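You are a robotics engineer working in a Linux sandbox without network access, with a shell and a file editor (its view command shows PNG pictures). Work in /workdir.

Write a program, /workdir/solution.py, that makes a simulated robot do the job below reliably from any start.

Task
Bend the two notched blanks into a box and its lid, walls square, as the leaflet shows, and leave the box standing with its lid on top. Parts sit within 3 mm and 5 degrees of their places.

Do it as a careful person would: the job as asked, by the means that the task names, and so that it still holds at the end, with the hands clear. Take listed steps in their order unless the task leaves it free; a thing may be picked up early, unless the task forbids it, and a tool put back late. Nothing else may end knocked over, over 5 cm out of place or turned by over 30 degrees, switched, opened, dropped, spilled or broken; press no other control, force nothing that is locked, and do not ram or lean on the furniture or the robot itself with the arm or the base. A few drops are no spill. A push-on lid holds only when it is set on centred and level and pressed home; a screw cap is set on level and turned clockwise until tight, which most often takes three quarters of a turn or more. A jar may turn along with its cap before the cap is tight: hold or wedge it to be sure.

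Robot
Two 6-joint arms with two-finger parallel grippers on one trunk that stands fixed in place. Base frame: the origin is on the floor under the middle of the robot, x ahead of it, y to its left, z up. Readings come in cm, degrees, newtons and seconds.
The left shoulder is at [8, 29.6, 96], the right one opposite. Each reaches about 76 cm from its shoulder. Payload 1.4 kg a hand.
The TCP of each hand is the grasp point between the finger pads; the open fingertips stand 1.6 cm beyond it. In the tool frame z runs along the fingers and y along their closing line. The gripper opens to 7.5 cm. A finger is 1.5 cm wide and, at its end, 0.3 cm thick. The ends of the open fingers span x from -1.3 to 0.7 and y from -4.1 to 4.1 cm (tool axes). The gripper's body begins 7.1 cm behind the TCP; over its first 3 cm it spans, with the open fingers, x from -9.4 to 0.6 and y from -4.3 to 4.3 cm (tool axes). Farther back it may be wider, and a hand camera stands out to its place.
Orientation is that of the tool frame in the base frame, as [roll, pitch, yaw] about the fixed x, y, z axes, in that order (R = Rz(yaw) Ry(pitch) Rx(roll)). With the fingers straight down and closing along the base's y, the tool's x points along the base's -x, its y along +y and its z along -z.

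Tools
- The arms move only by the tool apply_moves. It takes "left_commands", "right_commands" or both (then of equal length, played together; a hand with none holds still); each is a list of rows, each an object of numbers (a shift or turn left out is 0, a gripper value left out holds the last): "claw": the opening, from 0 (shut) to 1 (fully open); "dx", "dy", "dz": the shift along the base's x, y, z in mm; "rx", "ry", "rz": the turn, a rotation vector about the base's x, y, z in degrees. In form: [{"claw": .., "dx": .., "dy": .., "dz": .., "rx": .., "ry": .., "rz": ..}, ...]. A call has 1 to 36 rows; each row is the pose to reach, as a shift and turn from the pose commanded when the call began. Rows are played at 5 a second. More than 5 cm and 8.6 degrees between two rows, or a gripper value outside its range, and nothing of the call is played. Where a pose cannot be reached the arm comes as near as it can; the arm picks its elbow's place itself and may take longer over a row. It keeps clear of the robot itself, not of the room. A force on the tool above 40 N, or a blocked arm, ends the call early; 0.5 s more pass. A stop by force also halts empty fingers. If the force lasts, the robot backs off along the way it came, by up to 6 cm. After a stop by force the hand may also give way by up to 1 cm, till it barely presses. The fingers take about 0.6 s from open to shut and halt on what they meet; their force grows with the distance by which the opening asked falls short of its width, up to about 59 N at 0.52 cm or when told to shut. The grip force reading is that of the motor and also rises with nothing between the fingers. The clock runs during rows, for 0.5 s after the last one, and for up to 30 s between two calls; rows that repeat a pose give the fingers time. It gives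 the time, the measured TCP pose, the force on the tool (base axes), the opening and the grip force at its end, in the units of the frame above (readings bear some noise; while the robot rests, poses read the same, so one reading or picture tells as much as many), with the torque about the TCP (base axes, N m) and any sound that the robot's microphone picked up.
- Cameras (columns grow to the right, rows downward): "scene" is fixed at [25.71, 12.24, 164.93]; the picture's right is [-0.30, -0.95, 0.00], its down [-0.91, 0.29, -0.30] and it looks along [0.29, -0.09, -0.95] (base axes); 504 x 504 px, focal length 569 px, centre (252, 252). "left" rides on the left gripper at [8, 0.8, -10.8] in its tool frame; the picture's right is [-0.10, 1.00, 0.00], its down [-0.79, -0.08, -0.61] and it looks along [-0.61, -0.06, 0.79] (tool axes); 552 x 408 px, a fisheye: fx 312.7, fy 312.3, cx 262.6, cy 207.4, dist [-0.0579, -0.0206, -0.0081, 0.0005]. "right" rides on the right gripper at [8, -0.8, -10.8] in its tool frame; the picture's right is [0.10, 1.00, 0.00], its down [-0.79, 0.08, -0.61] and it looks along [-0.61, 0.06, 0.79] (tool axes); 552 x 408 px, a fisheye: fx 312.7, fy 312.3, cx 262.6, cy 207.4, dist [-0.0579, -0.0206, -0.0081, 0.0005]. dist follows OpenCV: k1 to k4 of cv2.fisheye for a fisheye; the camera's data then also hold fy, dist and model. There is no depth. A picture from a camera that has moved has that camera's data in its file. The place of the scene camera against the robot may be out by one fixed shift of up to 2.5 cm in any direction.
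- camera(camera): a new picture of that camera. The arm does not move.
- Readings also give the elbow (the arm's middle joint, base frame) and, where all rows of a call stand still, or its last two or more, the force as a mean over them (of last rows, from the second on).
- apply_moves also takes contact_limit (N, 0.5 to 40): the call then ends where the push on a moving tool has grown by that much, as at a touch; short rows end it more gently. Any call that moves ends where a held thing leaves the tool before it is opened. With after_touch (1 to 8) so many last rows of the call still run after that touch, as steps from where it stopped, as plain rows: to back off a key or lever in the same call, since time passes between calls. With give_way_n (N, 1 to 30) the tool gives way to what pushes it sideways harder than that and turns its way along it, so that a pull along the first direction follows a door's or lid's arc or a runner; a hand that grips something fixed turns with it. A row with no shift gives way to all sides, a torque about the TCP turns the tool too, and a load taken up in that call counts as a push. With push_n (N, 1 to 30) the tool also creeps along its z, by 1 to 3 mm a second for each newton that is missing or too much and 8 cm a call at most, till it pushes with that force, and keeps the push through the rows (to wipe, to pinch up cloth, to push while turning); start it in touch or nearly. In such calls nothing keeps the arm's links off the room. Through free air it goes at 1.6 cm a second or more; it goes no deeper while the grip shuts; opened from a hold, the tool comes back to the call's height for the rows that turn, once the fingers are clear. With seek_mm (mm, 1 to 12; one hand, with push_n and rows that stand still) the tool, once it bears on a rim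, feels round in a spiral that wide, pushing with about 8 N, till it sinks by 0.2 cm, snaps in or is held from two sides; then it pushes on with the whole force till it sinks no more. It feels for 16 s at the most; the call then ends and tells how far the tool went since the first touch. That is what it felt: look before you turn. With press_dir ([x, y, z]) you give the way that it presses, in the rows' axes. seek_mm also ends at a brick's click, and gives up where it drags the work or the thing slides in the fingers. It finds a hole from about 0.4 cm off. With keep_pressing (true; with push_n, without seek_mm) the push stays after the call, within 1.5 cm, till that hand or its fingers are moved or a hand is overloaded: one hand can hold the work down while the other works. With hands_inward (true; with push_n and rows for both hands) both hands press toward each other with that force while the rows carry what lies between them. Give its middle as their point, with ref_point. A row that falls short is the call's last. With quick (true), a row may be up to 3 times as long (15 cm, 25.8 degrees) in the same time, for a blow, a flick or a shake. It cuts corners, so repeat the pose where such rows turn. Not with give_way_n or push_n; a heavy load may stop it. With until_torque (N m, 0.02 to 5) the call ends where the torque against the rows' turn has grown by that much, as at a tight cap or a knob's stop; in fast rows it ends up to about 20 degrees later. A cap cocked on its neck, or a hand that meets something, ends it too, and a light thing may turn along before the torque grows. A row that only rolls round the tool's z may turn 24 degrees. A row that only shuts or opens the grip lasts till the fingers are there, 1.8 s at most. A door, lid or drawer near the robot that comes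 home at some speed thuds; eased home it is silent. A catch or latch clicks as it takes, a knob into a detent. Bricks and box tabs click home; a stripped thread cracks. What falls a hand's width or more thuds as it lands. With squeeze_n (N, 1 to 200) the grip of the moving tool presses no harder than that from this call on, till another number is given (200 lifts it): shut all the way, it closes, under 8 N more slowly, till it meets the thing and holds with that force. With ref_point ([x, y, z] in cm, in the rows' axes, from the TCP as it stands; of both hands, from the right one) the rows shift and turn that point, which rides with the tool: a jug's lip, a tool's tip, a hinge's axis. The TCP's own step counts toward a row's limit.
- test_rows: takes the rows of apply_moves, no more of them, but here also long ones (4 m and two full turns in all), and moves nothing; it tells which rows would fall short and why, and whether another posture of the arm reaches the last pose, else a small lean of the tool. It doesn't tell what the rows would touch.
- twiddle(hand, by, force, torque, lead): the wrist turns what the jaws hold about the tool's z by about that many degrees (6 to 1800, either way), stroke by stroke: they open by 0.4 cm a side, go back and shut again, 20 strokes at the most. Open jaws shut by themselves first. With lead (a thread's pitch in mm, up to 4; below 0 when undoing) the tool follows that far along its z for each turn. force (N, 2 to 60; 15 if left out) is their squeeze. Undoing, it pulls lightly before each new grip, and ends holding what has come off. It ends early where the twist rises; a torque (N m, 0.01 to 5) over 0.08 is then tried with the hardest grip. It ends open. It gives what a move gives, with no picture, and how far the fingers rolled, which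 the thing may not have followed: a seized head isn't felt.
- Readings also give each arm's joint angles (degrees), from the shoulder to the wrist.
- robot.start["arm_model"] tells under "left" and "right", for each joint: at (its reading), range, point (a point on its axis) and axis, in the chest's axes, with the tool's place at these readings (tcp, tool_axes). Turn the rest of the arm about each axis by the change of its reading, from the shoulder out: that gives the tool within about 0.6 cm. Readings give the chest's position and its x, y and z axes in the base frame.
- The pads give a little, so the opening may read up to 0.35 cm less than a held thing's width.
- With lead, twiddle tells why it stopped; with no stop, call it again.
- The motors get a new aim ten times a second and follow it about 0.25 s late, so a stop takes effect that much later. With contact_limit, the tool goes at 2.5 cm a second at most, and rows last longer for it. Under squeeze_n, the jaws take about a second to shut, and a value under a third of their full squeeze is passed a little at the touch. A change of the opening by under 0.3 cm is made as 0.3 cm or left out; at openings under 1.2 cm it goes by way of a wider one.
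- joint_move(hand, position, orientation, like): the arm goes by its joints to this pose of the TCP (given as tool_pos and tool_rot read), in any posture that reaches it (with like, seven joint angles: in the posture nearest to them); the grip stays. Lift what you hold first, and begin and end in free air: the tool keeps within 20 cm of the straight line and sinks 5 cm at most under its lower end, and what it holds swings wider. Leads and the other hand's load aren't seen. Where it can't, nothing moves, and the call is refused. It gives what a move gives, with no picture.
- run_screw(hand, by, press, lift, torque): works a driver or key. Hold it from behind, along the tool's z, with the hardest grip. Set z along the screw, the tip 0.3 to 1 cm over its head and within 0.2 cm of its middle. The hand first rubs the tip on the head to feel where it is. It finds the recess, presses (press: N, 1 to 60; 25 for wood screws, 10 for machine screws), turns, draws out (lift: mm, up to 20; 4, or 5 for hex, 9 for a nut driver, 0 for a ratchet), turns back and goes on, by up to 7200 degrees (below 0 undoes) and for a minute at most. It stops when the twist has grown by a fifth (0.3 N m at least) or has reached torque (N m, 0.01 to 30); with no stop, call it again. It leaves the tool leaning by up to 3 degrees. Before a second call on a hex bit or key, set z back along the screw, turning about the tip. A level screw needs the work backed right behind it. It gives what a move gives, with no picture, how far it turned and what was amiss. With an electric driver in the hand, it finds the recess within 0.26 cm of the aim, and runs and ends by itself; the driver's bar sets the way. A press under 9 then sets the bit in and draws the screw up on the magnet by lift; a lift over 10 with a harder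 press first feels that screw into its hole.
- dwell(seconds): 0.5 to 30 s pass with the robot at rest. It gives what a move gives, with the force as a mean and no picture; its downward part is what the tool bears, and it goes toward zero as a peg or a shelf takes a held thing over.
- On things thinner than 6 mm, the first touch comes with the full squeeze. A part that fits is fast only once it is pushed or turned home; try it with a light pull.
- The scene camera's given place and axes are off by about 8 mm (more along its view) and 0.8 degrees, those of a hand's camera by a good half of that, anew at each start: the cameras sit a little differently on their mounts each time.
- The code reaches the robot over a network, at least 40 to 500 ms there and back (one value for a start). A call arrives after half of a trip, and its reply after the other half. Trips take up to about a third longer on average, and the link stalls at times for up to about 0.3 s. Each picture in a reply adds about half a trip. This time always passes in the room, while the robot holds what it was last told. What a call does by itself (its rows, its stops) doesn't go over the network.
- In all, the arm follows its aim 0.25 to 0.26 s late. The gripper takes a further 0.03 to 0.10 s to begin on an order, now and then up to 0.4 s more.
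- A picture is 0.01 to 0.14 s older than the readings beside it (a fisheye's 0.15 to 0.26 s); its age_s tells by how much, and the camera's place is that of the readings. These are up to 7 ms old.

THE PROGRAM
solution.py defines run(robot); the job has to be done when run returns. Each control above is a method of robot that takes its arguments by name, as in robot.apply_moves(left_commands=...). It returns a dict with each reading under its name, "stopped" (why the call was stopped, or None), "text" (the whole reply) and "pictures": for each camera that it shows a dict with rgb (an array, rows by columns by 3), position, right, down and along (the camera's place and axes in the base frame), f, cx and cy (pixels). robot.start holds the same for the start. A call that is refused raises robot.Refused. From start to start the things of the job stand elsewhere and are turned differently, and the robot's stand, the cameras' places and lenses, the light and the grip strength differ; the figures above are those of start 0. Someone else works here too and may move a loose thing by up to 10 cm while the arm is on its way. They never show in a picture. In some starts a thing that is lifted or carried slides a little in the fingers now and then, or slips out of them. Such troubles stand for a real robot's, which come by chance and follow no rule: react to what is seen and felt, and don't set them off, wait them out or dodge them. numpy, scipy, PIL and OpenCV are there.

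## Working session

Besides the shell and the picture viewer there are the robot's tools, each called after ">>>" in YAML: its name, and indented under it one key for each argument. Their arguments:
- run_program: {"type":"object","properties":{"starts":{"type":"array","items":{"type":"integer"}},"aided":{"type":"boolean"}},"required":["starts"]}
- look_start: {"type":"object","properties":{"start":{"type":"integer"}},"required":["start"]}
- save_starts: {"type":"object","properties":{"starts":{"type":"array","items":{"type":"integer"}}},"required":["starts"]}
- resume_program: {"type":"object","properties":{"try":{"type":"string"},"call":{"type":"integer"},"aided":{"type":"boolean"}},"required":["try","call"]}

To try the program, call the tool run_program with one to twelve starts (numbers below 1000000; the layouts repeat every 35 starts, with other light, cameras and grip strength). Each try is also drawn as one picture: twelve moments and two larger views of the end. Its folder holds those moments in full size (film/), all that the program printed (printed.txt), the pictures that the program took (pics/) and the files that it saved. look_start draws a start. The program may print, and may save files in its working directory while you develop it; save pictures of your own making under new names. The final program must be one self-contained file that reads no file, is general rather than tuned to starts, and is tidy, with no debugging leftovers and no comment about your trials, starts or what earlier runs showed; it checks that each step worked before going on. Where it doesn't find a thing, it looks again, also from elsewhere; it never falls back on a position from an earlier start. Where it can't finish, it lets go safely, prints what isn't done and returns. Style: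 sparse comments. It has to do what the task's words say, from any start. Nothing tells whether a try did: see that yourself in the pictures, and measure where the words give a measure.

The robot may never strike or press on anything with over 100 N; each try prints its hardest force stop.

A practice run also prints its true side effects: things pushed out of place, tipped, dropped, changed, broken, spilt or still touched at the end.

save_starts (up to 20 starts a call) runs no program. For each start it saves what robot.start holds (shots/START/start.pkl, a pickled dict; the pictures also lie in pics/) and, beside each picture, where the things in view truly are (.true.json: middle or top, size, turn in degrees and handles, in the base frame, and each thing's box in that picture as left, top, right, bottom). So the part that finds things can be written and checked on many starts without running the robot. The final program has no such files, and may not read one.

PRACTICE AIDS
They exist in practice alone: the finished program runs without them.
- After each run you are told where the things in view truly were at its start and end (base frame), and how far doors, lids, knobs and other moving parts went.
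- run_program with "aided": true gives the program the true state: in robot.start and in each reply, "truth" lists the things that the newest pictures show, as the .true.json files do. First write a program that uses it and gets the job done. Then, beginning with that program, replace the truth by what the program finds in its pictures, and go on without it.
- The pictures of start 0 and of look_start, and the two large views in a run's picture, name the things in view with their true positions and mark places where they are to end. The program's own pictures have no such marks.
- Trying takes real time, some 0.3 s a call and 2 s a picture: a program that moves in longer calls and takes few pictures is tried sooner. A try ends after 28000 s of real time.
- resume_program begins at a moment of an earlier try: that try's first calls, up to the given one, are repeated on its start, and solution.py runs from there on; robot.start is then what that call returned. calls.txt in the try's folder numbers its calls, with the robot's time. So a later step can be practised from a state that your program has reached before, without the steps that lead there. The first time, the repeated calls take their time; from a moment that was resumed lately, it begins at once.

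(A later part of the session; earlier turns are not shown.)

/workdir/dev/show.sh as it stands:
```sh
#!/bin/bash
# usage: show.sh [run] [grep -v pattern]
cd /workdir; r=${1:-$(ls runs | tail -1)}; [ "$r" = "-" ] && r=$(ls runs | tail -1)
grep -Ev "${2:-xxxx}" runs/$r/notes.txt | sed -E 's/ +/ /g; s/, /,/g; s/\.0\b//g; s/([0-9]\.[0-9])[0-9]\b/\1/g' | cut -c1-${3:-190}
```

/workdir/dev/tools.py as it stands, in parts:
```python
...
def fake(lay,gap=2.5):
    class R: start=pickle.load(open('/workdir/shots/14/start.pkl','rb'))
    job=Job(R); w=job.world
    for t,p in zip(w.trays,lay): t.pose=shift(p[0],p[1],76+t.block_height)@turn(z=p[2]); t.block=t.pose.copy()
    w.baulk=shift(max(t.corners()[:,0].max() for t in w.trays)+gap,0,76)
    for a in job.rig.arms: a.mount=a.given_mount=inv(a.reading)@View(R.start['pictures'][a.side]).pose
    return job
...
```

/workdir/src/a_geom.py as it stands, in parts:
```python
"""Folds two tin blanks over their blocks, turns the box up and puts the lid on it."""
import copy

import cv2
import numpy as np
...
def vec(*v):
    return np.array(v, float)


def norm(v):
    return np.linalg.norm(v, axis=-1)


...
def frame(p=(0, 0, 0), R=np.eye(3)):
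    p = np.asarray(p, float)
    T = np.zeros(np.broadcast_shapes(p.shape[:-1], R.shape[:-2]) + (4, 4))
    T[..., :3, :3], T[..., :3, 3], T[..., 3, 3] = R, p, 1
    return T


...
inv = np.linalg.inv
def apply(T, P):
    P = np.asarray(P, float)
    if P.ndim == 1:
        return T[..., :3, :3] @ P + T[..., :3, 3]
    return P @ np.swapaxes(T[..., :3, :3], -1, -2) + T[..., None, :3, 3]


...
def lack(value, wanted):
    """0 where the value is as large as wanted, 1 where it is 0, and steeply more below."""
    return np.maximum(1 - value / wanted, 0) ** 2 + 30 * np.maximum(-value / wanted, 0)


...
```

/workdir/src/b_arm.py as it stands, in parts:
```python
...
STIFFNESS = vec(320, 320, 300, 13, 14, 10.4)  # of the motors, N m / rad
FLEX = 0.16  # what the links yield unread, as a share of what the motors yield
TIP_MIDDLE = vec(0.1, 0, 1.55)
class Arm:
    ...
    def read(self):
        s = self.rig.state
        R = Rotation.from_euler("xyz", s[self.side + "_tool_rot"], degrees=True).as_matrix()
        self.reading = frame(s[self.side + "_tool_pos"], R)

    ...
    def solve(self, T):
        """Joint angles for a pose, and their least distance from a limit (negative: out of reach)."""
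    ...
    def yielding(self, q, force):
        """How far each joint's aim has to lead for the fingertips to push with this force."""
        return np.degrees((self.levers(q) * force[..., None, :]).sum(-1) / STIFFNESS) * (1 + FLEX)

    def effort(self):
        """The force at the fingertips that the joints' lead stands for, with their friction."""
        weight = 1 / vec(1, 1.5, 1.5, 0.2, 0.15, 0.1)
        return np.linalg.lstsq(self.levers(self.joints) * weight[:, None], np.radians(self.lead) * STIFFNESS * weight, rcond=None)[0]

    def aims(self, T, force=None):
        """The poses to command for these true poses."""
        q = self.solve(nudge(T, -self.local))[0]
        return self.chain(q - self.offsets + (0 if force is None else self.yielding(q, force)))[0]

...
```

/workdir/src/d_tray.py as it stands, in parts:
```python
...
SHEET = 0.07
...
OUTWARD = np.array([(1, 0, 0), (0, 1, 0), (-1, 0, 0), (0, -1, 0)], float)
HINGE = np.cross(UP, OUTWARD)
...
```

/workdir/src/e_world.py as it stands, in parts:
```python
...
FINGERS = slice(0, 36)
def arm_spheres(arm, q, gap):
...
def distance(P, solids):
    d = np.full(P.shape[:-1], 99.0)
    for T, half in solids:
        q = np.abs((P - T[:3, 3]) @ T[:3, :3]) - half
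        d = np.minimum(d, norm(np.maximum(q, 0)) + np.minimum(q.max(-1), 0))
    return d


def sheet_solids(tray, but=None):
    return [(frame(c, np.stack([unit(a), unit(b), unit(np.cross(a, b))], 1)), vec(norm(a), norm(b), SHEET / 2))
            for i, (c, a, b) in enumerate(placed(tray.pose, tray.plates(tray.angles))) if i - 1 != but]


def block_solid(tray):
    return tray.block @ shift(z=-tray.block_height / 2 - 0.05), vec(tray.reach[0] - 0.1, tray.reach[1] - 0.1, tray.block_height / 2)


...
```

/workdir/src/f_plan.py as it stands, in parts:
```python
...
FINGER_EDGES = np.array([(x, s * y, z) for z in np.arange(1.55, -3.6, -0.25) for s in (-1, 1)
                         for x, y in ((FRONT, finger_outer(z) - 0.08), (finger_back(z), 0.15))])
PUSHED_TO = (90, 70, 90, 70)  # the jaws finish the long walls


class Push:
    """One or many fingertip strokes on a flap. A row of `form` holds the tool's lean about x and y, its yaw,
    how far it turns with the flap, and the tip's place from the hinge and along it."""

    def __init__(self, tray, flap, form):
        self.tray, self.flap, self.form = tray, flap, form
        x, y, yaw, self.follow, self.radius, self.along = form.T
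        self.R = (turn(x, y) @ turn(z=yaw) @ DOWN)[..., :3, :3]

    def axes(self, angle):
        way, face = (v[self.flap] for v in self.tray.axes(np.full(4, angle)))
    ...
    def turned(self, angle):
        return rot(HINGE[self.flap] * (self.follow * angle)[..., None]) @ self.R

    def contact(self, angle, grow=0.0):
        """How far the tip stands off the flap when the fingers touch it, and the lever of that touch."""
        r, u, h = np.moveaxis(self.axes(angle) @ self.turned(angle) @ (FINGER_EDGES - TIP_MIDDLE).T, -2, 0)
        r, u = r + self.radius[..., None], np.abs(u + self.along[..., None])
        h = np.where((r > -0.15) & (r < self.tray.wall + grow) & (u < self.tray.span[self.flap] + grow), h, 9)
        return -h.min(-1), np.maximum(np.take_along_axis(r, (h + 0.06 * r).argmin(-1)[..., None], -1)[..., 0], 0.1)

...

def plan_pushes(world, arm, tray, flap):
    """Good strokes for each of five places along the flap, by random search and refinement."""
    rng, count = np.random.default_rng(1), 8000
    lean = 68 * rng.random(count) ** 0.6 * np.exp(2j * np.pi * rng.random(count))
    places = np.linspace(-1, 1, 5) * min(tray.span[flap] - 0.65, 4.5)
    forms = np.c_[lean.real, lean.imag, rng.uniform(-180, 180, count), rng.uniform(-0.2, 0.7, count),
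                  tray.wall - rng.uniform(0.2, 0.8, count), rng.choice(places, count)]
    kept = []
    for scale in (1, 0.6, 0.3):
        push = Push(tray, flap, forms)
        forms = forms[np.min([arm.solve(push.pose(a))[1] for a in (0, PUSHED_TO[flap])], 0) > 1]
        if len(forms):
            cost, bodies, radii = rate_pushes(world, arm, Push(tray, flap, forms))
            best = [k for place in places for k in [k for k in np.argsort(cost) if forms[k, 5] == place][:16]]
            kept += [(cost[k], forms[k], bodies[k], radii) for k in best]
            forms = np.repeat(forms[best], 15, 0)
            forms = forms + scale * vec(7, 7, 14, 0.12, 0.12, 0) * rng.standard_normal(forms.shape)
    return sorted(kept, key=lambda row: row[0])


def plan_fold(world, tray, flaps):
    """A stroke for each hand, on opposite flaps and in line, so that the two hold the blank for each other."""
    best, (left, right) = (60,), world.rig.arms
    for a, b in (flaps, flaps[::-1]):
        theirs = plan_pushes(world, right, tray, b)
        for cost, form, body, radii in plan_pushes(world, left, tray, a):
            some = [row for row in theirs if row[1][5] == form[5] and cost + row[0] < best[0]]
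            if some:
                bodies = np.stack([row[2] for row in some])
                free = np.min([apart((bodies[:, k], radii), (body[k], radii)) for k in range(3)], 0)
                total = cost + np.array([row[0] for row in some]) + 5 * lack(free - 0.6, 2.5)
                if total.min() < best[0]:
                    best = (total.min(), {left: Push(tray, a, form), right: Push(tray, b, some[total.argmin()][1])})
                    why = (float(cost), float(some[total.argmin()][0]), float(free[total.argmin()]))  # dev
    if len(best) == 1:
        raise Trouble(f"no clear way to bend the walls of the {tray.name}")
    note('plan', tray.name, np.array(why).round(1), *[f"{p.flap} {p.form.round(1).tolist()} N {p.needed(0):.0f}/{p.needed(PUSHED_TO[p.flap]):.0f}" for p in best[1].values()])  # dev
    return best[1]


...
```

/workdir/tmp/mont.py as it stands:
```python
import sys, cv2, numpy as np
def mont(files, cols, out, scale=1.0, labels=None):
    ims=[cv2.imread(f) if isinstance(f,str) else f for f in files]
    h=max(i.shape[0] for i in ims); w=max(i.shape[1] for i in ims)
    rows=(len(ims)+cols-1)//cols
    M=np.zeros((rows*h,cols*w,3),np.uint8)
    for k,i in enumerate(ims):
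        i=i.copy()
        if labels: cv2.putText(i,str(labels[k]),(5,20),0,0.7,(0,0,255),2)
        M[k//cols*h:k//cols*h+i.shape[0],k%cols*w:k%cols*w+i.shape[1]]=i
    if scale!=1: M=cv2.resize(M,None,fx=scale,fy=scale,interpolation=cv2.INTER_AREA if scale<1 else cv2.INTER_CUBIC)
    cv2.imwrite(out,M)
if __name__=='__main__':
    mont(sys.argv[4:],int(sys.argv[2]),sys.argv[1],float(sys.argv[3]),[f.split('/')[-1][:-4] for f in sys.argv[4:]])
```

```bash
cd /workdir && ls runs | tail -12 && dev/show.sh 017_start14 "see" 170; cat dev/e4.py dev/e5.py | head -60
```

```text
011_start1
011_start2
011_start3
011_start36
011_start8
011_start9
012_start14
013_start14
014_start1
015_start14
016_start14
017_start14
[6] mount [-0.4 0.3 0.2 0.6 -0.3 0.8] [-0.4 0.3 0.2 0.6 -0.3 0.8]
[6] mount [-0.0 0.0 -0.0 0.1 0.3 0.2 ] [-0.0 0.0 -0.0 0.2 0.3 0.2]
[9] baulk 0.7 64.0 2.0
[12] box [48.1 14.3 80.8] -32.2
[12] plan box [2.9 3.2 6.9] 1 [-0.1,-23.3,49.5,0.5,3.5,0] N 15/15 3 [19,-3.7,16.7,0.5,3.3,0] N 14/16
[18] ready [0 0 0 0] [47.8 14.6 80.4] -32 180 [47.8 14.6 78.2]
[28] l goal 14.0 at 10.3 r 3.3 N 13.3 14.3 T 0.2 | [-0. 11. -0. 13.]
[28] r goal 14.0 at 15.4 r 3.8 N 9.3 12.1 T 2.2 | [0 10.7 0 13.5] [47.8 14.6 80.4] -32 180 [47.8 14.6 78.2]
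[31] l goal 24.3 at 24.3 r 3.2 N 12.9 14.4 T 1.0 | [-0. 27. -0. 61.]
[31] r goal 24.3 at 24.1 r 3.5 N 9.3 11.7 T 1.6 | [0 25.4 0 22.7] [47.8 14.6 80.4] -32 180 [47.8 14.6 78.2]
[34] l goal 38.1 at 38.0 r 3.3 N 13.4 14.4 T 1.7 | [-0. 41. -0. 35.]
[34] r goal 38.1 at 35.7 r 3.8 N 10.8 10.4 T 1.2 | [0 38.2 0 35.9] [47.8 14.6 80.4] -32 180 [47.8 14.6 78.2]
[37] l goal 49.7 at 48.6 r 3.0 N 13.4 14.9 T 1.4 | [-0. 51. -0. 54.]
[37] r goal 49.7 at 43.5 r 3.5 N 13.3 13.4 T -0.2 | [0 48.6 0 46.4] [47.8 14.6 80.4] -32 180 [47.8 14.6 78.2]
[40] l goal 57.5 at 55.3 r 3.0 N 13.9 15.5 T 0.9 | [-0. 57. -0. 52.]
[40] r goal 57.5 at 60.1 r 3.4 N 15.3 14.0 T 1.7 | [0 55.7 0 58.5] [47.8 14.6 80.4] -32 180 [47.8 14.6 78.2]
[43] l goal 69.3 at 66.1 r 3.1 N 13.9 13.4 T 0.6 | [-0. 67. -0. 50.]
[43] r goal 69.3 at 77.7 r 2.7 N 12.0 14.0 T 3.0 | [0 66.7 0 68.3] [47.8 14.6 80.4] -32 180 [47.8 14.6 78.2]
[48] bent [0 66.8 0 68.4] [47.8 14.6 80.4] -32 180 [47.8 14.6 78.2] [-0.0 67.2 -0.0 70.5] [0.0 0.4 0.0 3.0] [0.1 0.4 0.1 0.4]
[48] grip box left 0.0 0.0 -5 0
[57] squeezed 5.3 54.5 [ 0.2 -0.2 2.9] [0 90.3 0 91.4] [47.8 14.6 80.4] -32 180 [47.8 14.6 78.2]
[60] after [0 90.3 0 91.4] [47.8 14.6 80.4] -32 180 [47.8 14.6 78.2] [-0.1 88. -0.0 88. ] [0.0 6. 0.0 6. ]
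[60] plan box [1.5 1.8 8.7] 2 [-25.9,-3.8,83.8,0.3,3.2,0] N 6/6 0 [45.8,-36.7,20.8,0.6,3.1,0] N 7/6
[66] ready [0 90.3 0 91.4] [47.8 14.6 80.4] -32 180 [47.8 14.6 78.2]
[74] l goal 13.8 at 10.0 r 2.8 N 5.8 5.4 T 1.5 | [ 5. 84. 0. 89.]
[74] r goal 13.8 at 6.0 r 3.0 N 4.5 7.5 T 1.3 | [5.2 90.2 18.1 91.3] [47.9 14.6 80.4] -32 180 [47.8 14.6 78.2]
[77] l goal 20.0 at 19.7 r 2.9 N 5.4 5.8 T 1.7 | [ 5. 82. 24. 90.]
[77] r goal 20.0 at 6.0 r 2.9 N 0.5 5.4 T -1.1 | [5.4 90.2 29.2 91.3] [47.9 14.5 80.4] -32 180 [47.8 14.6 78.2]
[80] l goal 20.0 at 20.3 r 2.9 N 5.9 5.5 T -1.4 | [ 5. 80. 24. 90.]
[80] r goal 20.0 at 4.2 r 2.5 N 0.8 2.3 T 0.0 | [5.5 90.1 29.6 91.3] [47.9 14.5 80.4] -32 180 [47.8 14.6 78.2]
[83] l goal 20.3 at 20.8 r 2.8 N 5.3 7.0 T -0.9 | [ 5. 79. 24. 90.]
[83] r goal 18.2 at 3.9 r 2.6 N 3.0 2.8 T 0.8 | [5.6 90.1 29.9 91.3] [47.9 14.5 80.4] -32 180 [47.8 14.6 78.2]
[86] l goal 20.8 at 24.2 r 2.8 N 4.8 5.4 T 2.1 | [ 5. 78. 28. 90.]
[86] r goal 17.9 at 4.4 r 2.7 N 4.3 5.5 T 0.2 | [5.7 90.1 32 91.2] [47.9 14.5 80.4] -32 180 [47.8 14.6 78.2]
[89] l goal 24.2 at 23.9 r 2.8 N 4.5 4.7 T 1.4 | [ 6. 77. 28. 90.]
[89] r goal 18.4 at 5.2 r 2.6 N 6.1 5.3 T 0.7 | [6.2 90.1 33.3 91.2] [47.9 14.5 80.4] -32 180 [47.8 14.6 78.2]
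[92] l goal 23.9 at 23.3 r 2.8 N 5.1 5.3 T -0.7 | [10. 76. 27. 90.]
[92] r goal 19.2 at 10.1 r 2.6 N 7.5 6.6 T -0.5 | [11 90.1 33.5 91.2] [47.9 14.5 80.4] -32 180 [47.8 14.6 78.2]
[95] l goal 24.1 at 24.3 r 2.8 N 5.8 6.5 T -0.9 | [36. 76. 28. 90.]
[95] r goal 24.1 at 36.8 r 3.0 N 6.4 5.9 T 1.2 | [37.5 90.1 33.6 91.2] [47.9 14.5 80.4] -32 180 [47.8 14.6 78.2]
[98] l goal 38.3 at 38.5 r 2.8 N 7.5 6.2 T 1.2 | [28. 76. 44. 90.]
[98] r goal 38.3 at 50.3 r 3.4 N 5.9 4.2 T 2.0 | [50.8 90.1 46.4 91.2] [47.9 14.5 80.4] -32 180 [47.8 14.6 78.2]
[101] l goal 52.5 at 54.8 r 2.7 N 7.1 5.3 T 1.3 | [26. 76. 62. 90.]
[101] r goal 52.5 at 59.3 r 3.6 N 5.0 4.0 T 0.7 | [60.4 90 64.6 91.2] [47.9 14.5 80.4] -32 180 [47.8 14.6 78.2]
[104] l goal 68.8 at 74.6 r 3.0 N 5.6 3.5 T 0.4 | [31. 76. 80. 90.]
[104] r goal 68.8 at 67.6 r 3.6 N 5.2 3.2 T 0.2 | [68 90 82.5 91.2] [47.9 14.5 80.4] -32 180 [47.8 14.6 78.2]
[107] l goal 81.6 at 83.2 r 3.0 N 5.9 4.4 T 1.1 | [81. 76. 88. 90.]
[107] r goal 81.6 at 79.4 r 3.6 N 5.2 4.3 T -0.0 | [80 90 90.1 91.2] [47.9 14.5 80.4] -32 180 [47.8 14.6 78.2]
[110] l goal 93.4 at 84.0 r 3.2 N 9.8 8.1 T 1.2 | [90. 76. 88. 90.]
[110] r goal 93.4 at 90.2 r 3.5 N 5.8 2.3 T 1.1 | [90.1 90 90.5 91.2] [47.8 14.6 80.5] -32 180 [47.9 14.6 78.2]
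[113] l goal 94.0 at 84.1 r 3.2 N 14.3 14.4 T 0.9 | [90. 76. 88. 90.]
[113] r goal 94.0 at 90.8 r 3.5 N 6.1 5.1 T 0.0 | [91 90 90.6 91.2] [47.8 14.6 80.5] -32 180 [47.9 14.6 78.2]
[116] l goal 94.0 at 84.2 r 3.2 N 18.2 19.0 T 0.9 | [90. 76. 88. 90.]
[116] r goal 94.0 at 90.8 r 3.5 N 6.6 8.3 T -1.1 | [91 90 90.7 91.2] [47.8 14.6 80.5] -32 180 [47.9 14.6 78.2]
[117] home 9.6 [14.5,8.3] [91 90 90.7 91.2] [47.8 14.6 80.5] -32 179 [47.9 14.6 78.2]
[122] bent [90.9 90 90.6 91.2] [47.8 14.6 80.5] -32 180 [47.9 14.6 78.2] [89.9 75.6 90. 90.2] [ 0.7 1.3 10. 0.1] [0.1 0.4 0.1 0.4]
[122] lid [46.5 -8.8 79.0] 33.0
[122] plan lid [7. 6.3 7.2] 1 [-11,14.7,-11.1,0.5,2,0] N 24/27 3 [17.8,-28.1,-26.7,0.4,2.1,0] N 25/27
[128] ready [0 0 0 0] [45.9 -8.8 79] 33 180 [45.9 -8.8 77.5]
[139] l goal 14.0 at 5.7 r 2.1 N 19.7 23.6 T -3.4 | [-0. 8. -0. 0.]
[139] r goal 14.0 at 4.5 r 1.9 N 20.1 22.2 T -3.4 | [0 8.8 0 0.2] [45.9 -8.8 79] 33 180 [45.9 -8.8 77.5]
[142] l goal 18.5 at 15.2 r 2.0 N 20.7 24.3 T -0.1 | [-0. 17. -0. 6.]
[142] r goal 18.5 at 9.3 r 1.9 N 22.8 26.2 T -4.7 | [0 17.5 0 6.2] [45.9 -8.8 79] 33 180 [45.9 -8.8 77.5]
[145] l goal 23.3 at 22.5 r 2.0 N 20.6 24.6 T 0.9 | [-0. 25. -0. 25.]
[145] r goal 23.3 at 25.4 r 1.9 N 21.8 25.5 T 0.9 | [0 25.2 0 25.7] [45.9 -8.8 79] 33 180 [45.9 -8.8 77.5]
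[148] l goal 36.5 at 31.8 r 2.0 N 22.8 25.3 T -0.1 | [-0. 34. -0. 30.]
[148] r goal 36.5 at 30.4 r 1.9 N 23.3 24.7 T -1.2 | [0 34 0 36] [45.9 -8.8 79] 33 180 [45.9 -8.8 77.5]
[151] l goal 44.4 at 41.5 r 1.7 N 26.4 24.3 T 0.3 | [-0. 30. -0. 27.]
[151] r goal 44.4 at 49.4 r 1.6 N 24.4 26.5 T 4.3 | [0 40.7 0 49.5] [45.9 -8.8 79] 33 180 [45.9 -8.8 77.5]
[154] l goal 55.5 at 50.7 r 1.7 N 26.1 26.1 T -0.6 | [-0. 52. -0. 53.]
[154] r goal 55.5 at 52.7 r 1.6 N 24.4 27.5 T 0.3 | [0 53.1 0 54.2] [45.9 -8.8 79] 33 180 [45.9 -8.8 77.5]
[157] l goal 64.7 at 55.1 r 1.7 N 28.7 26.8 T -3.1 | [-0. 57. -0. 64.]
[157] r goal 64.7 at 64.3 r 1.6 N 25.8 27.4 T 2.9 | [0 60.9 0 63.9] [45.9 -8.8 79] 33 180 [45.9 -8.8 77.5]
[160] l goal 69.1 at 88.5 r 1.7 N 23.3 21.4 T 5.3 | [-0. 90. -0. 88.]
[160] r goal 69.1 at 84.2 r 2.3 N 19.4 18.1 T 2.0 | [0 73.6 0 74.9] [45.9 -8.7 79.9] 31 163 [45.9 -8.8 77.5]
[165] bent [-0.0 69.6 -0.0 74.2] [0.1 3.5 0.1 0.8] [0.2 0.4 0.2 0.4]
[165] grip lid right 0.1 0.0 -5 0
[172] squeezed 5.8 55.2 [-0.9 0.0 0.3] [0 88 0 91.1] [45.9 -8.9 79.1] 31 179 [45.9 -8.8 77.5]
[175] after [0 88 0 91.1] [45.9 -8.9 79] 31 180 [45.9 -8.8 77.5] [-0.0 88. -0.0 88. ] [0.1 6. 0.0 6. ]
[175] plan lid [ 2.6 2.4 12.8] 0 [-45.3,-11.5,-31.7,0.3,1.9,-1.1] N 12/11 2 [23.5,-49,-69,-0.1,2,-1.1] N 11/11
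[185] ready [0 88 0 91.1] [45.9 -8.9 79] 31 180 [45.9 -8.8 77.5]
[197] l goal 13.9 at -2.1 r 1.1 N 8.8 11.9 T -1.3 | [-1. 87. 1. 88.]
[197] r goal 13.9 at 1.9 r 1.9 N 7.7 8.5 T -1.9 | [0.2 88 4.9 91.1] [45.9 -8.8 79] 31 180 [45.9 -8.8 77.5]
[200] l goal 11.9 at -0.2 r 1.1 N 10.6 11.5 T -1.8 | [-0. 87. -1. 88.]
[200] r goal 11.9 at 0.3 r 1.9 N 10.1 10.1 T -2.5 | [0.3 88 5.2 91.1] [46 -8.8 79] 31 180 [45.9 -8.8 77.5]
[203] l goal 13.7 at -0.3 r 1.1 N 11.0 13.9 T -1.7 | [-1. 87. 4. 88.]
[203] r goal 13.7 at 4.9 r 1.9 N 15.1 11.0 T -1.2 | [0.4 88 9.8 91.1] [46 -8.8 79] 31 180 [45.9 -8.8 77.5]
[211] bent [0.6 88 27.3 91.1] [47.3 -8 79.3] 31 177 [45.9 -8.8 77.5] [ 2.9 86.9 8.2 87.4] [0.7 0.3 2.6 0.5] [0.2 0.4 0.2 0.4]
def run(robot):
    g=Rig(robot); L,R=g.left,g.right
    B=shift(47.8,14.6,80.47)@turn(z=-32); E={L:rot([-2.1,-.7,1.7]),R:np.eye(3)}; d={L:vec(-.15,-.15,-.05),R:vec(0,0,0)}
    def rd(h,T):
        T=T@shift(0,0,-1.6); return frame(T[:3,3]-d[h],E[h].T@T[:3,:3])
    def tip(h): return apply(inv(B)@frame(h.pose[:3,3]+d[h],E[h]@h.pose[:3,:3]),[0,0,1.6])
    def st(tag,h):
        b=truth('wide box blank'); k=truth('box forming block') or {}
        note(tag,'tip',tip(h),'F',h.force@B[:3,:3],'Fo',(R if h is L else L).force@B[:3,:3],flaps('box'),b['centre'],b['yaw'],b['tilt'],k.get('centre'))
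    def O(s,lean): return turn(x=-s*lean)@turn(y=-15)@DOWN
    for push,hold,s in((L,R,1),(R,L,-1)):
        H=B@shift(0,-s*1.3,0)@O(-s,22); Pp=B@shift(0,s*5.7,0)@O(s,25)
        note(hold.solve(rd(hold,H)),push.solve(rd(push,Pp)))
        g.move({push:[rd(push,shift(0,s*3,9)@Pp)],hold:[rd(hold,shift(0,-s*3,9)@H)]},gap=0)
        g.move({push:[rd(push,shift(z=1.2)@Pp)],hold:[rd(hold,shift(z=1.2)@H)]})
        robot.camera(camera='left'); robot.camera(camera='right')
        hold.go(rd(hold,shift(z=-2.)@H),step=.5); st('hold',hold)
        for a in range(0,101,10):
            lead=min(1.2,.4+a/25)
            T=B@shift(0,s*2.7,0)@turn(x=-s*min(a,90))@shift(0,s*3,-lead-(a>90)*.8)
            ok=push.go(rd(push,frame(T[:3,3],Pp[:3,:3])),step=.3); st('a%d'%a,push)
            if a==50: robot.camera(camera='scene')
            if not ok: break
        robot.camera(camera='left'); robot.camera(camera='right')
        T=B@shift(0,s*4.,-2.7); push.go(rd(push,frame(T[:3,3],Pp[:3,:3])),rd(push,shift(0,s*3,5)@Pp),step=1); st('off',push)
        hold.go(rd(hold,shift(z=1.)@H),rd(hold,shift(0,-s*3,8)@H),step=1); st('free',hold)
        robot.camera(camera='left'); robot.camera(camera='right')
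def run(robot):
    g=Rig(robot); L,R=g.left,g.right
    B=shift(47.8,14.6,80.47)@turn(z=-32); E={L:rot([-2.1,-.7,1.7]),R:np.eye(3)}; d={L:vec(-.15,-.15,-.05),R:vec(0,0,0)}
    def rd(h,T):
        T=T@shift(0,0,-1.6); return frame(T[:3,3]-d[h],E[h].T@T[:3,:3])
    def tip(h): return apply(inv(B)@frame(h.pose[:3,3]+d[h],E[h]@h.pose[:3,:3]),[0,0,1.6])
    def mf(h): return np.array(g.state.get(h.side+'_mean force',h.force))
    def O(s,lean): return turn(x=-s*lean)@turn(y=-11)@DOWN
    # on the table
    T=rd(L,shift(42,32,76)@O(1,20)); L.go(shift(z=10)@T,shift(z=1)@T,gap=0); L.go(T,step=.3)
    for F in[(0,0,-5),(0,0,-10),(0,0,-20),(0,0,-30),(8,0,-25),(-8,0,-25),(0,8,-25),(0,-8,-25),(0,0,-15),(0,0,-5),(0,0,0)]:
        a=L.loaded(T,vec(*F)); L.go(a,a,a,a,a,step=.5); note(F,'dev',between(T,L.pose),'F',mf(L),g.state['left_moment'])
    L.go(shift(z=10)@T)
    P={L:B@shift(0,5.9,0)@O(1,12),R:B@shift(0,-5.9,0)@O(-1,12)}
    g.move({h:[rd(h,shift(0,h.sign*3,9)@P[h])] for h in P},gap=0)
    g.move({h:[rd(h,shift(z=1)@P[h])] for h in P}); robot.camera(camera='left'); robot.camera(camera='right')
    for F in(3,6,9,12,15,18,21,24,27,30,33):
        ok=g.move({h:[h.loaded(rd(h,P[h]),vec(0,0,-F))]*4 for h in P},step=.5); b=truth('wide box blank')
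        note(F,tip(L),mf(L)@B[:3,:3],tip(R),mf(R)@B[:3,:3],flaps('box'),b['centre'],b['tilt'])
        if not ok or tip(L)[2]<-2 or tip(R)[2]<-2: break
    robot.camera(camera='left'); robot.camera(camera='right')
    g.move({h:[rd(h,shift(z=1)@P[h])] for h in P},step=.5); note(flaps('box'))
```

```bash
cd /workdir && ls runs; for r in runs/00[3-7]*; do echo == $r; [ -f $r/notes.txt ] && grep -c . $r/notes.txt && head -3 $r/notes.txt | cut -c1-150; done
```

```text
002_start1
003_start0
005_start14
005_start18
006_start14
007_start0
007_start1
007_start2
007_start3
007_start5
007_start9
008_start14
009_start14
010_start14
011_start1
011_start2
011_start3
011_start36
011_start8
011_start9
012_start14
013_start14
014_start1
015_start14
016_start14
017_start14
== runs/003_start0
== runs/005_start14
== runs/005_start18
== runs/006_start14
== runs/007_start0
== runs/007_start1
== runs/007_start2
== runs/007_start3
== runs/007_start5
== runs/007_start9
```

```bash
cd /workdir && for r in runs/006_start14 runs/008_start14 runs/009_start14 runs/010_start14; do echo == $r; ls $r; for f in $r/notes.txt $r/printed.txt; do [ -f $f ] && head -22 $f | sed -E 's/ +/ /g' | cut -c1-170; done; done
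```

```text
== runs/006_start14
calls.txt
film
film.png
log.pkl
pics
printed.txt
solution.py
 l p [39.69 15.35 99.63] e [-8.11 0.75 1.23] [ 0.2 -0.4 0. ] F [-3.6 1.5 -1.5] g 7.51 0.1
 l p [39.8 15.51 91.75] e [-8. 0.91 1.35] [ 0.2 -0.6 0.2] F [ 1.7 -0.5 0.3] g 7.51 0.0
 l p [39.73 15.59 91.61] e [-8.07 0.99 1.21] [-0.13 -0.39 0.4 ] F [ 1.2 -0.7 1.2] g 7.51 0.0
 l p [39.71 15.58 85.8 ] e [-8.09 0.98 1.4 ] [-0.09 -0.53 0.4 ] F [-0.5 0. 1.5] g 7.51 0.1
 l p [39.8 15.46 85.65] e [-8. 0.86 1.25] [-0.64 -0.31 -0.27] F [-4. 1.5 -0.6] g 7.51 0.1
 l p [39.69 15.64 85.51] e [-8.11 1.04 1.11] [-0.05 -0.08 0.2 ] F [ 1.5 -0.8 -0.4] g 7.51 0.0
 l p [39.69 15.51 85.59] e [-8.11 0.91 1.19] [ 0.21 -0.6 0.2 ] F [-3.2 -0.1 -0.7] g 7.51 0.1
 l p [39.71 15.44 85.63] e [-8.09 0.84 1.23] [-0.64 -0.07 -0.6 ] F [0.4 0. 0.7] g 7.51 0.0
 l p [39.69 15.6 87.47] e [-8.11 1. 1.07] [ 0.7 -0. -0.4] F [ 2. -1.1 0.1] g 7.51 0.0
 l p [39.65 15.56 87.51] e [-8.15 0.96 1.11] [-0.2 -0.04 0.5 ] F [ 2.2 -1.4 -0.6] g 7.51 0.0
 r p [38.03 -8.17 99.02] e [ 0.03 -0.17 0.02] [-0.4 0.39 -0.48] F [-0.4 -1. -0.5] g 7.51 0.1
 r p [ 35.86 -5.01 102.96] e [-0.14 -0.01 -0.04] [0.06 0.46 0.54] F [3.2 0. 1.1] g 7.51 0.1
== runs/008_start14
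calls.txt
film
film.png
log.pkl
notes.txt
pics
printed.txt
solution.py
[5] above e [-0.21 -0.18 0.31 0.11 -0.13 0.06] tip [ 0.04 -0.02 0.94] F [ 1. -0.4 -0.1] gap 7.51 0.00 [0.0, 0.0, 0.0, 0.0] {'name': 'wide box blank', 'centre': [47.8, 14.
[6] down e [-0.18 0.04 0.41 -0.05 0.02 -0.04] tip [-0.18 0.02 0.44] F [ 1.5 -2. 0.2] gap 7.51 0.10 [0.0, 0.0, 0.0, 0.0] {'name': 'wide box blank', 'centre': [47.8, 14.6, 
[7] down e [-0.15 -0.1 0.41 -0.02 0.02 0.01] tip [-0.15 0.03 0.09] F [-2.2 0.1 2.1] gap 7.51 0.10 [0.0, 0.0, 0.0, 0.0] {'name': 'wide box blank', 'centre': [47.8, 14.6, 8
[8] down e [-0.21 -0.18 0.31 -0.04 -0.01 0.36] tip [-0.15 -0. 0.04] F [ 4. -3.4 8.1] gap 7.51 0.00 [0.0, 0.0, 0.0, 0.0] {'name': 'wide box blank', 'centre': [47.8, 14.6, 
[9] down e [-0.07 -0.16 0.3 -0.07 -0.01 0.66] tip [-0.18 -0.02 -0.06] F [ 1.7 -2.3 11.8] gap 7.48 0.10 [0.0, 0.0, 0.0, 0.0] {'name': 'wide box blank', 'centre': [47.8, 14
[11] down e [ 0.01 -0.21 0.3 -0.09 0.04 1.01] tip [-0.22 0.01 -0.11] F [ 2.2 -2.4 16.8] gap 7.48 0.20 [0.0, 0.0, 0.0, 0.0] {'name': 'wide box blank', 'centre': [47.8, 14.
[12] down e [-0.04 -0.29 0.3 -0.09 0.06 1.32] tip [-0.23 0.03 -0.2 ] F [ 2.2 -2.1 20.3] gap 7.48 0.10 [0.0, 0.0, 0.0, 0.0] {'name': 'wide box blank', 'centre': [47.8, 14.
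[13] down e [-0.01 -0.07 0.3 -0.26 0.12 1.57] tip [-0.41 -0.01 -0.35] F [ 1.4 -1.4 24.9] gap 7.48 0.00 [0.0, 0.1, 0.0, 0.0] {'name': 'wide box blank', 'centre': [47.8, 14
[14] down e [ 0.1 0.09 0.3 -0.3 0.11 1.88] tip [-0.44 -0.04 -0.44] F [ 3.1 -2.2 28.3] gap 7.48 0.00 [0.1, 0.1, 0.0, 0.0] {'name': 'wide box blank', 'centre': [47.8, 14.6,
[16] down e [ 0.21 0.26 0.3 -0.41 0.13 1.98] tip [-0.54 -0.08 -0.74] F [ 1.2 -0.8 29.9] gap 7.48 0.00 [0.1, 0.1, 0.0, 0.0] {'name': 'wide box blank', 'centre': [47.8, 14.
[17] down e [ 0.18 0.4 0.31 -0.47 0.18 2.19] tip [-0.62 -0.07 -0.93] F [ 3.5 -2.1 31.5] gap 7.48 0.00 [0.1, 0.1, 0.0, 0.0] {'name': 'wide box blank', 'centre': [47.8, 14.
[18] down e [ 0.24 0.48 0.31 -0.48 0.21 2.54] tip [-0.64 -0.05 -0.98] F [ 2.1 -2.4 36. ] gap 7.51 0.10 [0.1, 0.1, 0.0, 0.0] {'name': 'wide box blank', 'centre': [47.8, 14
[19] STOPPED stopped in row 1 (left hand): the force on the tool passed its limit at 44 N (the readings are from after the stop); the commanded pose is now the mea
[19] down e [0. 0. 0. 0. 0. 0.] tip [-0.48 -0.02 -0.11] F [ 0.3 -1.2 13. ] gap 7.51 0.10 [0.2, 0.2, 0.0, 0.0] {'name': 'wide box blank', 'centre': [47.7, 14.7, 80.4], 'si
[22] shut 7.0 e [ 0.03 -0.14 -0.1 -0.03 0.01 0. ] tip [-0.51 -0.03 -0.11] F [ 3.3 -2.5 14.6] gap 7.07 3.50 [0.2, 0.2, 0.0, 0.0] {'name': 'wide box blank', 'centre': [47.7
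[23] shut 6.5 e [ 0.11 0.17 -0.1 -0.04 0. 0. ] tip [-0.52 -0.04 -0.11] F [-0.1 0.9 11.9] gap 6.53 3.60 [0.2, 0.2, 0.0, 0.0] {'name': 'wide box blank', 'centre': [47.7, 14
[24] shut 6.0 e [ 0.17 0.25 -0.1 -0.07 0.01 0.02] tip [-0.55 -0.05 -0.09] F [-0.5 0.6 12.7] gap 6.08 2.70 [0.2, 0.2, 0.0, 0.0] {'name': 'wide box blank', 'centre': [47.7,
[25] shut 5.6 e [ 0.17 0.25 -0.1 -0.09 0.01 0.02] tip [-0.56 -0.06 -0.09] F [ 0.3 -0.6 12.3] gap 5.62 2.60 [0.2, 0.2, 0.0, 0.0] {'name': 'wide box blank', 'centre': [47.7
[26] shut 5.3 e [ 0.22 0.33 -0.1 -0.1 0.02 0.02] tip [-0.58 -0.06 -0.09] F [-0.1 -0.3 12.6] gap 5.37 3.00 [0.2, 0.2, 0.0, 0.0] {'name': 'wide box blank', 'centre': [47.7,
[27] shut 5.0 e [ 0.28 0.42 -0.1 -0.12 0.03 0.02] tip [-0.6 -0.06 -0.09] F [ 0. 0.3 13.4] gap 5.02 2.00 [0.2, 0.2, -0.0, 0.0] {'name': 'wide box blank', 'centre': [47.7, 
[28] shut 0.0 e [ 0.39 0.58 -0.1 -0.21 0.06 0.01] tip [-0.69 -0.08 -0.1 ] F [-1.6 0.8 12.5] gap 0.00 38.60 [0.2, 0.2, -0.0, 0.0] {'name': 'wide box blank', 'centre': [47.
[30] open e [-1.34 2.53 1.31 -1.13 -0.64 0.16] tip [-1.1 -1.16 0.05] F [-2.3 -4.4 13.1] gap 7.45 0.00 [0.2, 0.2, -0.0, 0.0] {'name': 'wide box blank', 'centre': [48.4, 16
== runs/009_start14
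calls.txt
film
film.png
log.pkl
notes.txt
pics
printed.txt
solution.py
[0] (array([ 45.6 , 60.38, 53.62, 41.43, 100.09, 78.33]), 39.6698971010113) (array([ 4.84, 58.2 , 56.66, 64.09, 63.22, -25.07]), 23.911972566101596)
[5] hold tip [ 0.22 0.15 -0.07] F [-0.49 -4.31 14.3 ] Fo [-0.77 0.11 1.8 ] [-0.0, 0.0, 0.0, -0.0] [48.9, 15.8, 80.4] -32.00 180 [47.8, 14.6, 78.2]
[6] a0 tip [-0.01 5.82 -0.14] F [0.36 0.93 2.5 ] Fo [-0.92 -4. 14.5 ] [-0.0, 0.0, 0.0, -0.0] [49.0, 15.8, 80.4] -32.00 180 [47.8, 14.6, 78.2]
[7] a10 tip [ 0.03 5.75 -0.59] F [ 0.16 5.41 10. ] Fo [-0.42 -5.93 16.8 ] [-0.0, 0.0, 0.0, -0.0] [49.0, 15.8, 80.5] -32.00 176 [47.9, 14.6, 78.2]
[8] a20 tip [ 0.07 5.39 -1.91] F [0.42 1.21 3. ] Fo [0.33 1.74 9.5 ] [-0.0, 0.1, 0.0, -0.0] [49.1, 16.0, 80.9] -32.00 151 [47.9, 14.6, 78.2]
[9] a30 tip [ 0.07 5.05 -2.42] F [1.47 2.93 1.1 ] Fo [-0.54 2.37 7.7 ] [-0.0, 0.1, 0.0, -0.0] [49.2, 16.1, 81.0] -32.00 141 [47.8, 14.6, 78.2]
[10] a40 tip [ 0.08 4.89 -2.63] F [0.53 5.76 5.9 ] Fo [-0.34 2.62 6.7 ] [0.0, 0.1, 0.0, -0.0] [49.2, 16.1, 81.0] -32.00 139 [47.8, 14.6, 78.2]
[11] a50 tip [ 0.11 4.79 -2.7 ] F [ 0.63 9. 10.2 ] Fo [0.55 2.7 6.4 ] [0.0, 0.1, 0.0, -0.0] [49.2, 16.1, 80.9] -32.00 139 [47.8, 14.6, 78.2]
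[13] a60 tip [ 0.13 4.74 -2.77] F [-0.65 9.15 13.4 ] Fo [1.24 4.43 7.2 ] [0.1, 0.1, 0.0, -0.0] [49.3, 16.1, 80.9] -32.00 139 [47.8, 14.6, 78.2]
[14] a70 tip [ 0.16 4.68 -2.84] F [-0.93 10.74 15. ] Fo [0.16 3.52 7.8 ] [0.1, 0.2, 0.0, -0.0] [49.3, 16.1, 80.9] -33.00 138 [47.8, 14.6, 78.2]
[15] a80 tip [ 0.21 4.62 -2.89] F [-1.41 11.5 13. ] Fo [0.53 3.87 8.1 ] [0.2, 0.2, 0.0, -0.0] [49.3, 16.2, 80.9] -33.00 137 [47.8, 14.6, 78.2]
[16] a90 tip [ 0.24 4.55 -2.93] F [-3.8 12.13 12.5 ] Fo [0.86 2.78 7.8 ] [0.2, 0.3, 0.0, -0.0] [49.4, 16.2, 80.9] -33.00 136 [47.8, 14.6, 78.2]
[17] a100 tip [ 0.3 4.4 -3.01] F [-1.67 14.76 11.9 ] Fo [1.96 4.41 9.9 ] [0.3, 0.3, 0.0, -0.0] [49.4, 16.2, 80.9] -33.00 135 [47.8, 14.6, 78.2]
[20] off tip [-1.59 8.24 4.83] F [ 2.54 -0.3 -0.5 ] Fo [-0.22 1.87 6.9 ] [0.3, 0.4, 0.0, -0.0] [49.2, 15.8, 80.4] -34.00 180 [47.8, 14.5, 78.2]
[21] free tip [ 1.69 -3.76 7.74] F [ 0.57 3.42 -1.1 ] Fo [ 0.3 -0.29 -0.7 ] [0.3, 0.4, 0.0, -0.0] [47.9, 14.5, 80.4] -33.00 180 [47.8, 14.5, 78.2]
[23] (array([ 10.59, 50.5 , 70.32, 54.22, 66.22, -18.98]), 33.77511472290056) (array([44.23, 46.59, 80.88, 24.89, 98.88, 77.39]), 40.61062951779411)
[28] hold tip [ 0.04 1.09 -0.45] F [-3.49 4.07 20.1 ] Fo [-0.08 -0.05 1.2 ] [0.3, 0.4, 0.0, -0.0] [47.9, 14.5, 80.4] -33.00 180 [47.8, 14.5, 78.2]
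[29] a0 tip [-0.04 -5.57 0.12] F [ 0.39 -0.82 4.9 ] Fo [-2.87 4.22 20.1 ] [0.3, 0.4, 0.0, -0.0] [47.9, 14.5, 80.4] -33.00 180 [47.8, 14.5, 78.2]
[30] a10 tip [ 0.03 -5.11 -0.07] F [-2.34 -8.89 14.5 ] Fo [-3.24 3.87 19.7 ] [0.4, 0.4, 0.0, -0.0] [47.9, 14.5, 80.4] -33.00 180 [47.8, 14.5, 78.2]
[31] a20 tip [ 0.13 -4.17 -0.2 ] F [ -0.74 -10.13 19.9 ] Fo [-3.22 4.59 20.6 ] [0.4, 0.4, 0.0, -0.0] [48.0, 14.5, 80.4] -33.00 180 [47.8, 14.5, 78.2]
[32] a30 tip [ 0.23 -3.37 -0.28] F [ -1.35 -10.86 22.5 ] Fo [-2.32 4.09 19.9 ] [0.5, 0.4, 0.0, -0.0] [48.0, 14.5, 80.4] -33.00 180 [47.8, 14.5, 78.2]
[33] a40 tip [ 0.27 -2.71 -0.31] F [ -0.74 -12.02 23.7 ] Fo [-0.28 5.72 21. ] [0.5, 0.4, 0.0, -0.0] [48.0, 14.5, 80.4] -33.00 180 [47.8, 14.5, 78.2]
== runs/010_start14
calls.txt
film
film.png
log.pkl
notes.txt
pics
printed.txt
solution.py
[3] (0, 0, -5) dev [ 0.65 0.55 -0.01 -0.16 0.19 -0.2 ] F [-1.97 -0.58 2.12] [0.03, -0.02, 0.0]
[4] (0, 0, -10) dev [ 0.86 0.36 -0.08 -0.2 0.2 -0.27] F [1. 1. 8.62] [-0.02, 0.05, 0.03]
[5] (0, 0, -20) dev [ 0.85 0.66 -0.08 -0.28 0.26 -0.42] F [ 0.59 0.7 18.07] [-0.07, 0.05, 0.0]
[6] (0, 0, -30) dev [ 0.75 0.85 -0.1 -0.45 0.21 -0.57] F [ 0.16 0.87 26.66] [-0.11, 0.02, -0.05]
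[7] (8, 0, -25) dev [ 0.87 0.06 -0.08 -0.05 0.3 -0.4 ] F [-6.14 0.5 20.19] [-0.1, 0.18, 0.0]
[8] (-8, 0, -25) dev [ 0.51 2.05 0.06 -0.89 0.23 -0.53] F [ 6.88 0.28 21.11] [-0.09, -0.12, 0.02]
[9] (0, 8, -25) dev [ 1.43 1.07 0.01 -0.28 0.55 -0.48] F [-1.8 -5.12 24.18] [-0.18, 0.04, -0.01]
[10] (0, -8, -25) dev [-0.04 0.63 -0.13 -0.34 -0.11 -0.39] F [ 0.43 8.49 21.85] [-0.05, 0.01, -0.03]
[11] (0, 0, -15) dev [ 0.56 0.55 -0.03 -0.21 0.22 -0.34] F [-1.23 -0.17 10.43] [-0.05, 0.02, 0.0]
[12] (0, 0, -5) dev [ 0.26 0.44 0.02 -0.17 0.15 -0.24] F [-2.07 -0.52 2.13] [-0.02, -0.01, 0.04]
[13] (0, 0, 0) dev [ 0.17 0.24 0. -0.11 0.06 -0.16] F [ 1.78 0.64 -0.85] [0.0, 0.03, 0.02]
[19] 3 [-0.1 5.9 0.02] [-2.51 -1.04 2.54] [-0.07 -6.27 0.11] [-0.49 -3.49 5.7 ] [0.0, 0.0, 0.0, 0.0] [47.9, 14.6, 80.5] 179
[20] 6 [-0.1 5.89 -0.11] [2.9 1.26 7.22] [-0.01 -6.3 0.08] [ 0.17 0.87 10.37] [0.1, 0.1, 0.0, 0.0] [47.9, 14.6, 80.4] 180
[21] 9 [-0.12 5.94 -0.16] [-0.15 0.35 7.83] [-0.1 -6.33 -0.03] [-0.11 -3.73 11.38] [0.4, 0.1, 0.0, 0.0] [47.9, 14.6, 80.4] 180
[22] 12 [-0.13 5.97 -0.27] [-1.14 -0.23 11.26] [-0.04 -6.4 -0.32] [-0.56 -1.81 11.46] [4.7, 0.2, 0.0, 0.0] [47.9, 14.6, 80.4] 180
[23] 15 [-0.14 5.9 -0.39] [ 0.2 0.85 12.7 ] [-0.13 -6.49 -0.49] [ 0.06 -1.54 13.24] [6.2, 2.2, 0.0, 0.0] [47.9, 14.6, 80.4] 180
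[24] 18 [-0.15 5.92 -0.55] [-0.39 0.09 14.01] [-0.14 -6.46 -0.9 ] [ 0.21 -0.16 13.43] [13.3, 4.2, 0.0, 0.0] [47.9, 14.6, 80.4] 180
[25] 21 [-0.18 5.97 -0.76] [ 0.48 -0.1 13.93] [-0.02 -6.51 -1.07] [ 0.78 2.2 14.14] [15.5, 7.4, 0.0, 0.0] [47.9, 14.6, 80.4] 180
[26] 24 [-0.33 6.48 -1.89] [-0.81 -0.23 2.48] [-0.5 -9.7 -2.76] [ 0.45 -0.17 2.04] [19.8, 12.1, 0.0, 0.0] [47.8, 14.6, 80.4] 180
[29] [19.8, 12.1, 0.0, 0.0]
```

```bash
cd /workdir && python3 - <<'E'
import re
def sub(f,a,b):
    s=open(f).read(); assert s.count(a)==1,(f,a,s.count(a)); open(f,'w').write(s.replace(a,b))
def cut(f,a,b,new):
    s=open(f).read(); i=s.index(a); j=s.index(b,i); open(f,'w').write(s[:i]+new+s[j:])
cut('src/b_arm.py','    def effort(self):','    def aims(self','''    def stiffness(self, q):
        """The fingertips' stiffness matrix in N / cm."""
        levers = self.levers(q)
        return inv(100 * (1 + FLEX) * (np.swapaxes(levers, -1, -2) / STIFFNESS) @ levers + 1e-6 * np.eye(3))

''')
cut('src/f_plan.py','PUSHED_TO =','\n\nclass Push','PUSHED_TO = (90, 62, 90, 62)  # the jaws finish the long walls\n')
cut('src/f_plan.py','    def contact(self','def plan_pushes','''    def touch(self, r, u, h):
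        """From the fingers' points in the flap's axes: the lowest height over the flap, the lever of
        that touch, and the foothold, which is how far the fingers can slide before they slip off."""
        wall, span = self.tray.wall, self.tray.span[self.flap]
        h = np.where((r > -0.15) & (r < wall + 0.1) & (np.abs(u) < span + 0.1), h, 9)
        lever = np.take_along_axis(r, (h + 0.06 * r).argmin(-1)[..., None], -1)[..., 0]
        hold = np.where(h < h.min(-1, keepdims=True) + 0.2, np.minimum(wall - r, span - np.abs(u)), -1).max(-1)
        return h.min(-1), np.maximum(lever, 0.1), hold

    def contact(self, angle):
        r, u, h = np.moveaxis(self.axes(angle) @ self.turned(angle) @ (FINGER_EDGES - TIP_MIDDLE).T, -2, 0)
        return self.touch(r + self.radius[..., None], u + self.along[..., None], h)

    def pose(self, angle):
        place = np.stack([self.radius, self.along, SHEET / 2 - self.contact(angle)[0]], -1) + self.bias
        tip = self.tray.reach[self.flap] * OUTWARD[self.flap] + place @ self.axes(angle)
        return self.tray.pose @ frame(tip, self.turned(angle)) @ frame(-TIP_MIDDLE)

    def normal(self, angle):
        return self.tray.pose[:3, :3] @ self.axes(min(angle, 90))[2]

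    def needed(self, angle):
        return 100 * self.tray.torque[self.flap] / self.contact(angle)[1]

    def progress(self, T):
        """The flap's angle under a tool at T, its lever and foothold, and how far the tip has strayed."""
        P = apply(inv(self.tray.pose) @ T, np.vstack([FINGER_EDGES, TIP_MIDDLE])) - self.tray.reach[self.flap] * OUTWARD[self.flap]
        polar = P @ OUTWARD[self.flap] - 1j * P[:, 2]
        on = (abs(polar) > 0.6) & (abs(polar) < self.tray.wall + 0.2) & (abs(P @ HINGE[self.flap]) < self.tray.span[self.flap] + 0.2)
        angle = np.degrees(np.angle(polar[on]).max()) if on.any() else self.tray.angles[self.flap]
        r, u, h = self.axes(angle) @ P.T
        _, lever, hold = self.touch(r, u, h)
        return Touch(angle, lever, hold if on.any() else -1, vec(r[-1] - self.radius, u[-1] - self.along, 0))


def rate_pushes(world, arm, push):
    """The cost of each stroke, and the arm's spheres along it."""
    tray, flap = push.tray, push.flap
    others, costs, bodies = sheet_solids(tray, flap) + [block_solid(tray)], [], []
    for angle in np.linspace(0, PUSHED_TO[flap], 3):
        T, force, axes = push.pose(angle), np.minimum(push.needed(angle), 60), push.axes(angle) @ tray.pose[:3, :3].T
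        q, room = arm.solve(T)
        lead, K = arm.yielding(q, -force[:, None] * axes[2]), axes @ arm.stiffness(q) @ axes.T
        room = np.minimum(room, np.minimum(q + lead - arm.limits[:, 0], arm.limits[:, 1] - q - lead).min(-1))
        spheres = arm_spheres(arm, q, 0)
        cost = (norm(lead) / 22) ** 2 + 4 * lack(room - 2, 10) + 6 * lack(world.room(spheres, tray) - 0.3, 1.8)
        cost += 2 * lack(distance(spheres[0][:, 6:FINGERS.stop], others).min(1) + 0.1, 0.5)
        cost += (K[:, :2, 2] / K[:, 2:, 2]) ** 2 @ vec(3, 1.5) * (1.3 - angle / 90)  # a wrong force makes the tip slide
        costs.append(cost + (force / 14) ** 2 + 9 * lack(push.contact(angle)[2], 0.3 + 0.22 * tray.wall))
        bodies.append(spheres[0])
    cost = (np.max(costs, 0) + np.mean(costs, 0)) / 2 + 0.3 * (push.along / 3) ** 2
    return cost, np.stack(bodies, 1), spheres[1]


''')
sub('src/f_plan.py','self.tray, self.flap, self.form = tray, flap, form','self.tray, self.flap, self.form, self.bias = tray, flap, form, np.zeros(3)')
sub('src/f_plan.py','\n\nclass Push','Touch = namedtuple("Touch", "angle lever hold stray")\n\n\nclass Push')
sub('src/f_plan.py','tray.wall - rng.uniform(0.2, 0.8, count)','tray.wall - rng.uniform(0.1, 1, count)')
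sub('src/f_plan.py','rng.uniform(-0.2, 0.7, count)','rng.uniform(-0.1, 0.8, count)')
sub('src/f_plan.py','min(tray.span[flap] - 0.65, 4.5)','min(tray.span[flap] - 1, 4.5)')
sub('src/f_plan.py','N {p.needed(0):.0f}/{p.needed(PUSHED_TO[p.flap]):.0f}"','N {p.needed(0):.0f}/{p.needed(PUSHED_TO[p.flap]):.0f} h {p.contact(0)[2]:.1f}/{p.contact(PUSHED_TO[p.flap])[2]:.1f}"')
sub('src/a_geom.py','import copy\n','import copy\nfrom collections import namedtuple\n')
s=open('src/f_plan.py').read().replace('finish the long walls\nTouch','finish the long walls\nTouch'); 
E
sed -n 1,16p src/f_plan.py; sed -i 's/t.block=t.pose.copy()/pass/' dev/tools.py; cat tmp/t3.py
```

```text
# ---------------------------------------------------------------- planning

FINGER_EDGES = np.array([(x, s * y, z) for z in np.arange(1.55, -3.6, -0.25) for s in (-1, 1)
                         for x, y in ((FRONT, finger_outer(z) - 0.08), (finger_back(z), 0.15))])
PUSHED_TO = (90, 62, 90, 62)  # the jaws finish the long walls
Touch = namedtuple("Touch", "angle lever hold stray")


class Push:
    """One or many fingertip strokes on a flap. A row of `form` holds the tool's lean about x and y, its yaw,
    how far it turns with the flap, and the tip's place from the hinge and along it."""

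    def __init__(self, tray, flap, form):
        self.tray, self.flap, self.form, self.bias = tray, flap, form, np.zeros(3)
exec(open('dev/tools.py').read())
import time
from multiprocessing import Pool
def one(k):
    out=[]
    globals()['note']=lambda *a: out.append(' '.join(f'{x:.1f}' if isinstance(x,float) else str(x) for x in a))
    job=layout(k); w=job.world; t0=time.time()
    for t in w.trays:
        for fl in ((LEFT,RIGHT),(NEAR,FAR)):
            try: plan_fold(w,t,fl)
            except Trouble as e: out.append('FAIL '+str(e))
            t.angles[list(fl)]=90
    return f'{k} {LAY[k]} {time.time()-t0:.0f}s\n'+'\n'.join(out)
with Pool(2) as p:
    for r in p.map(one,range(len(LAY))): print(r)
```

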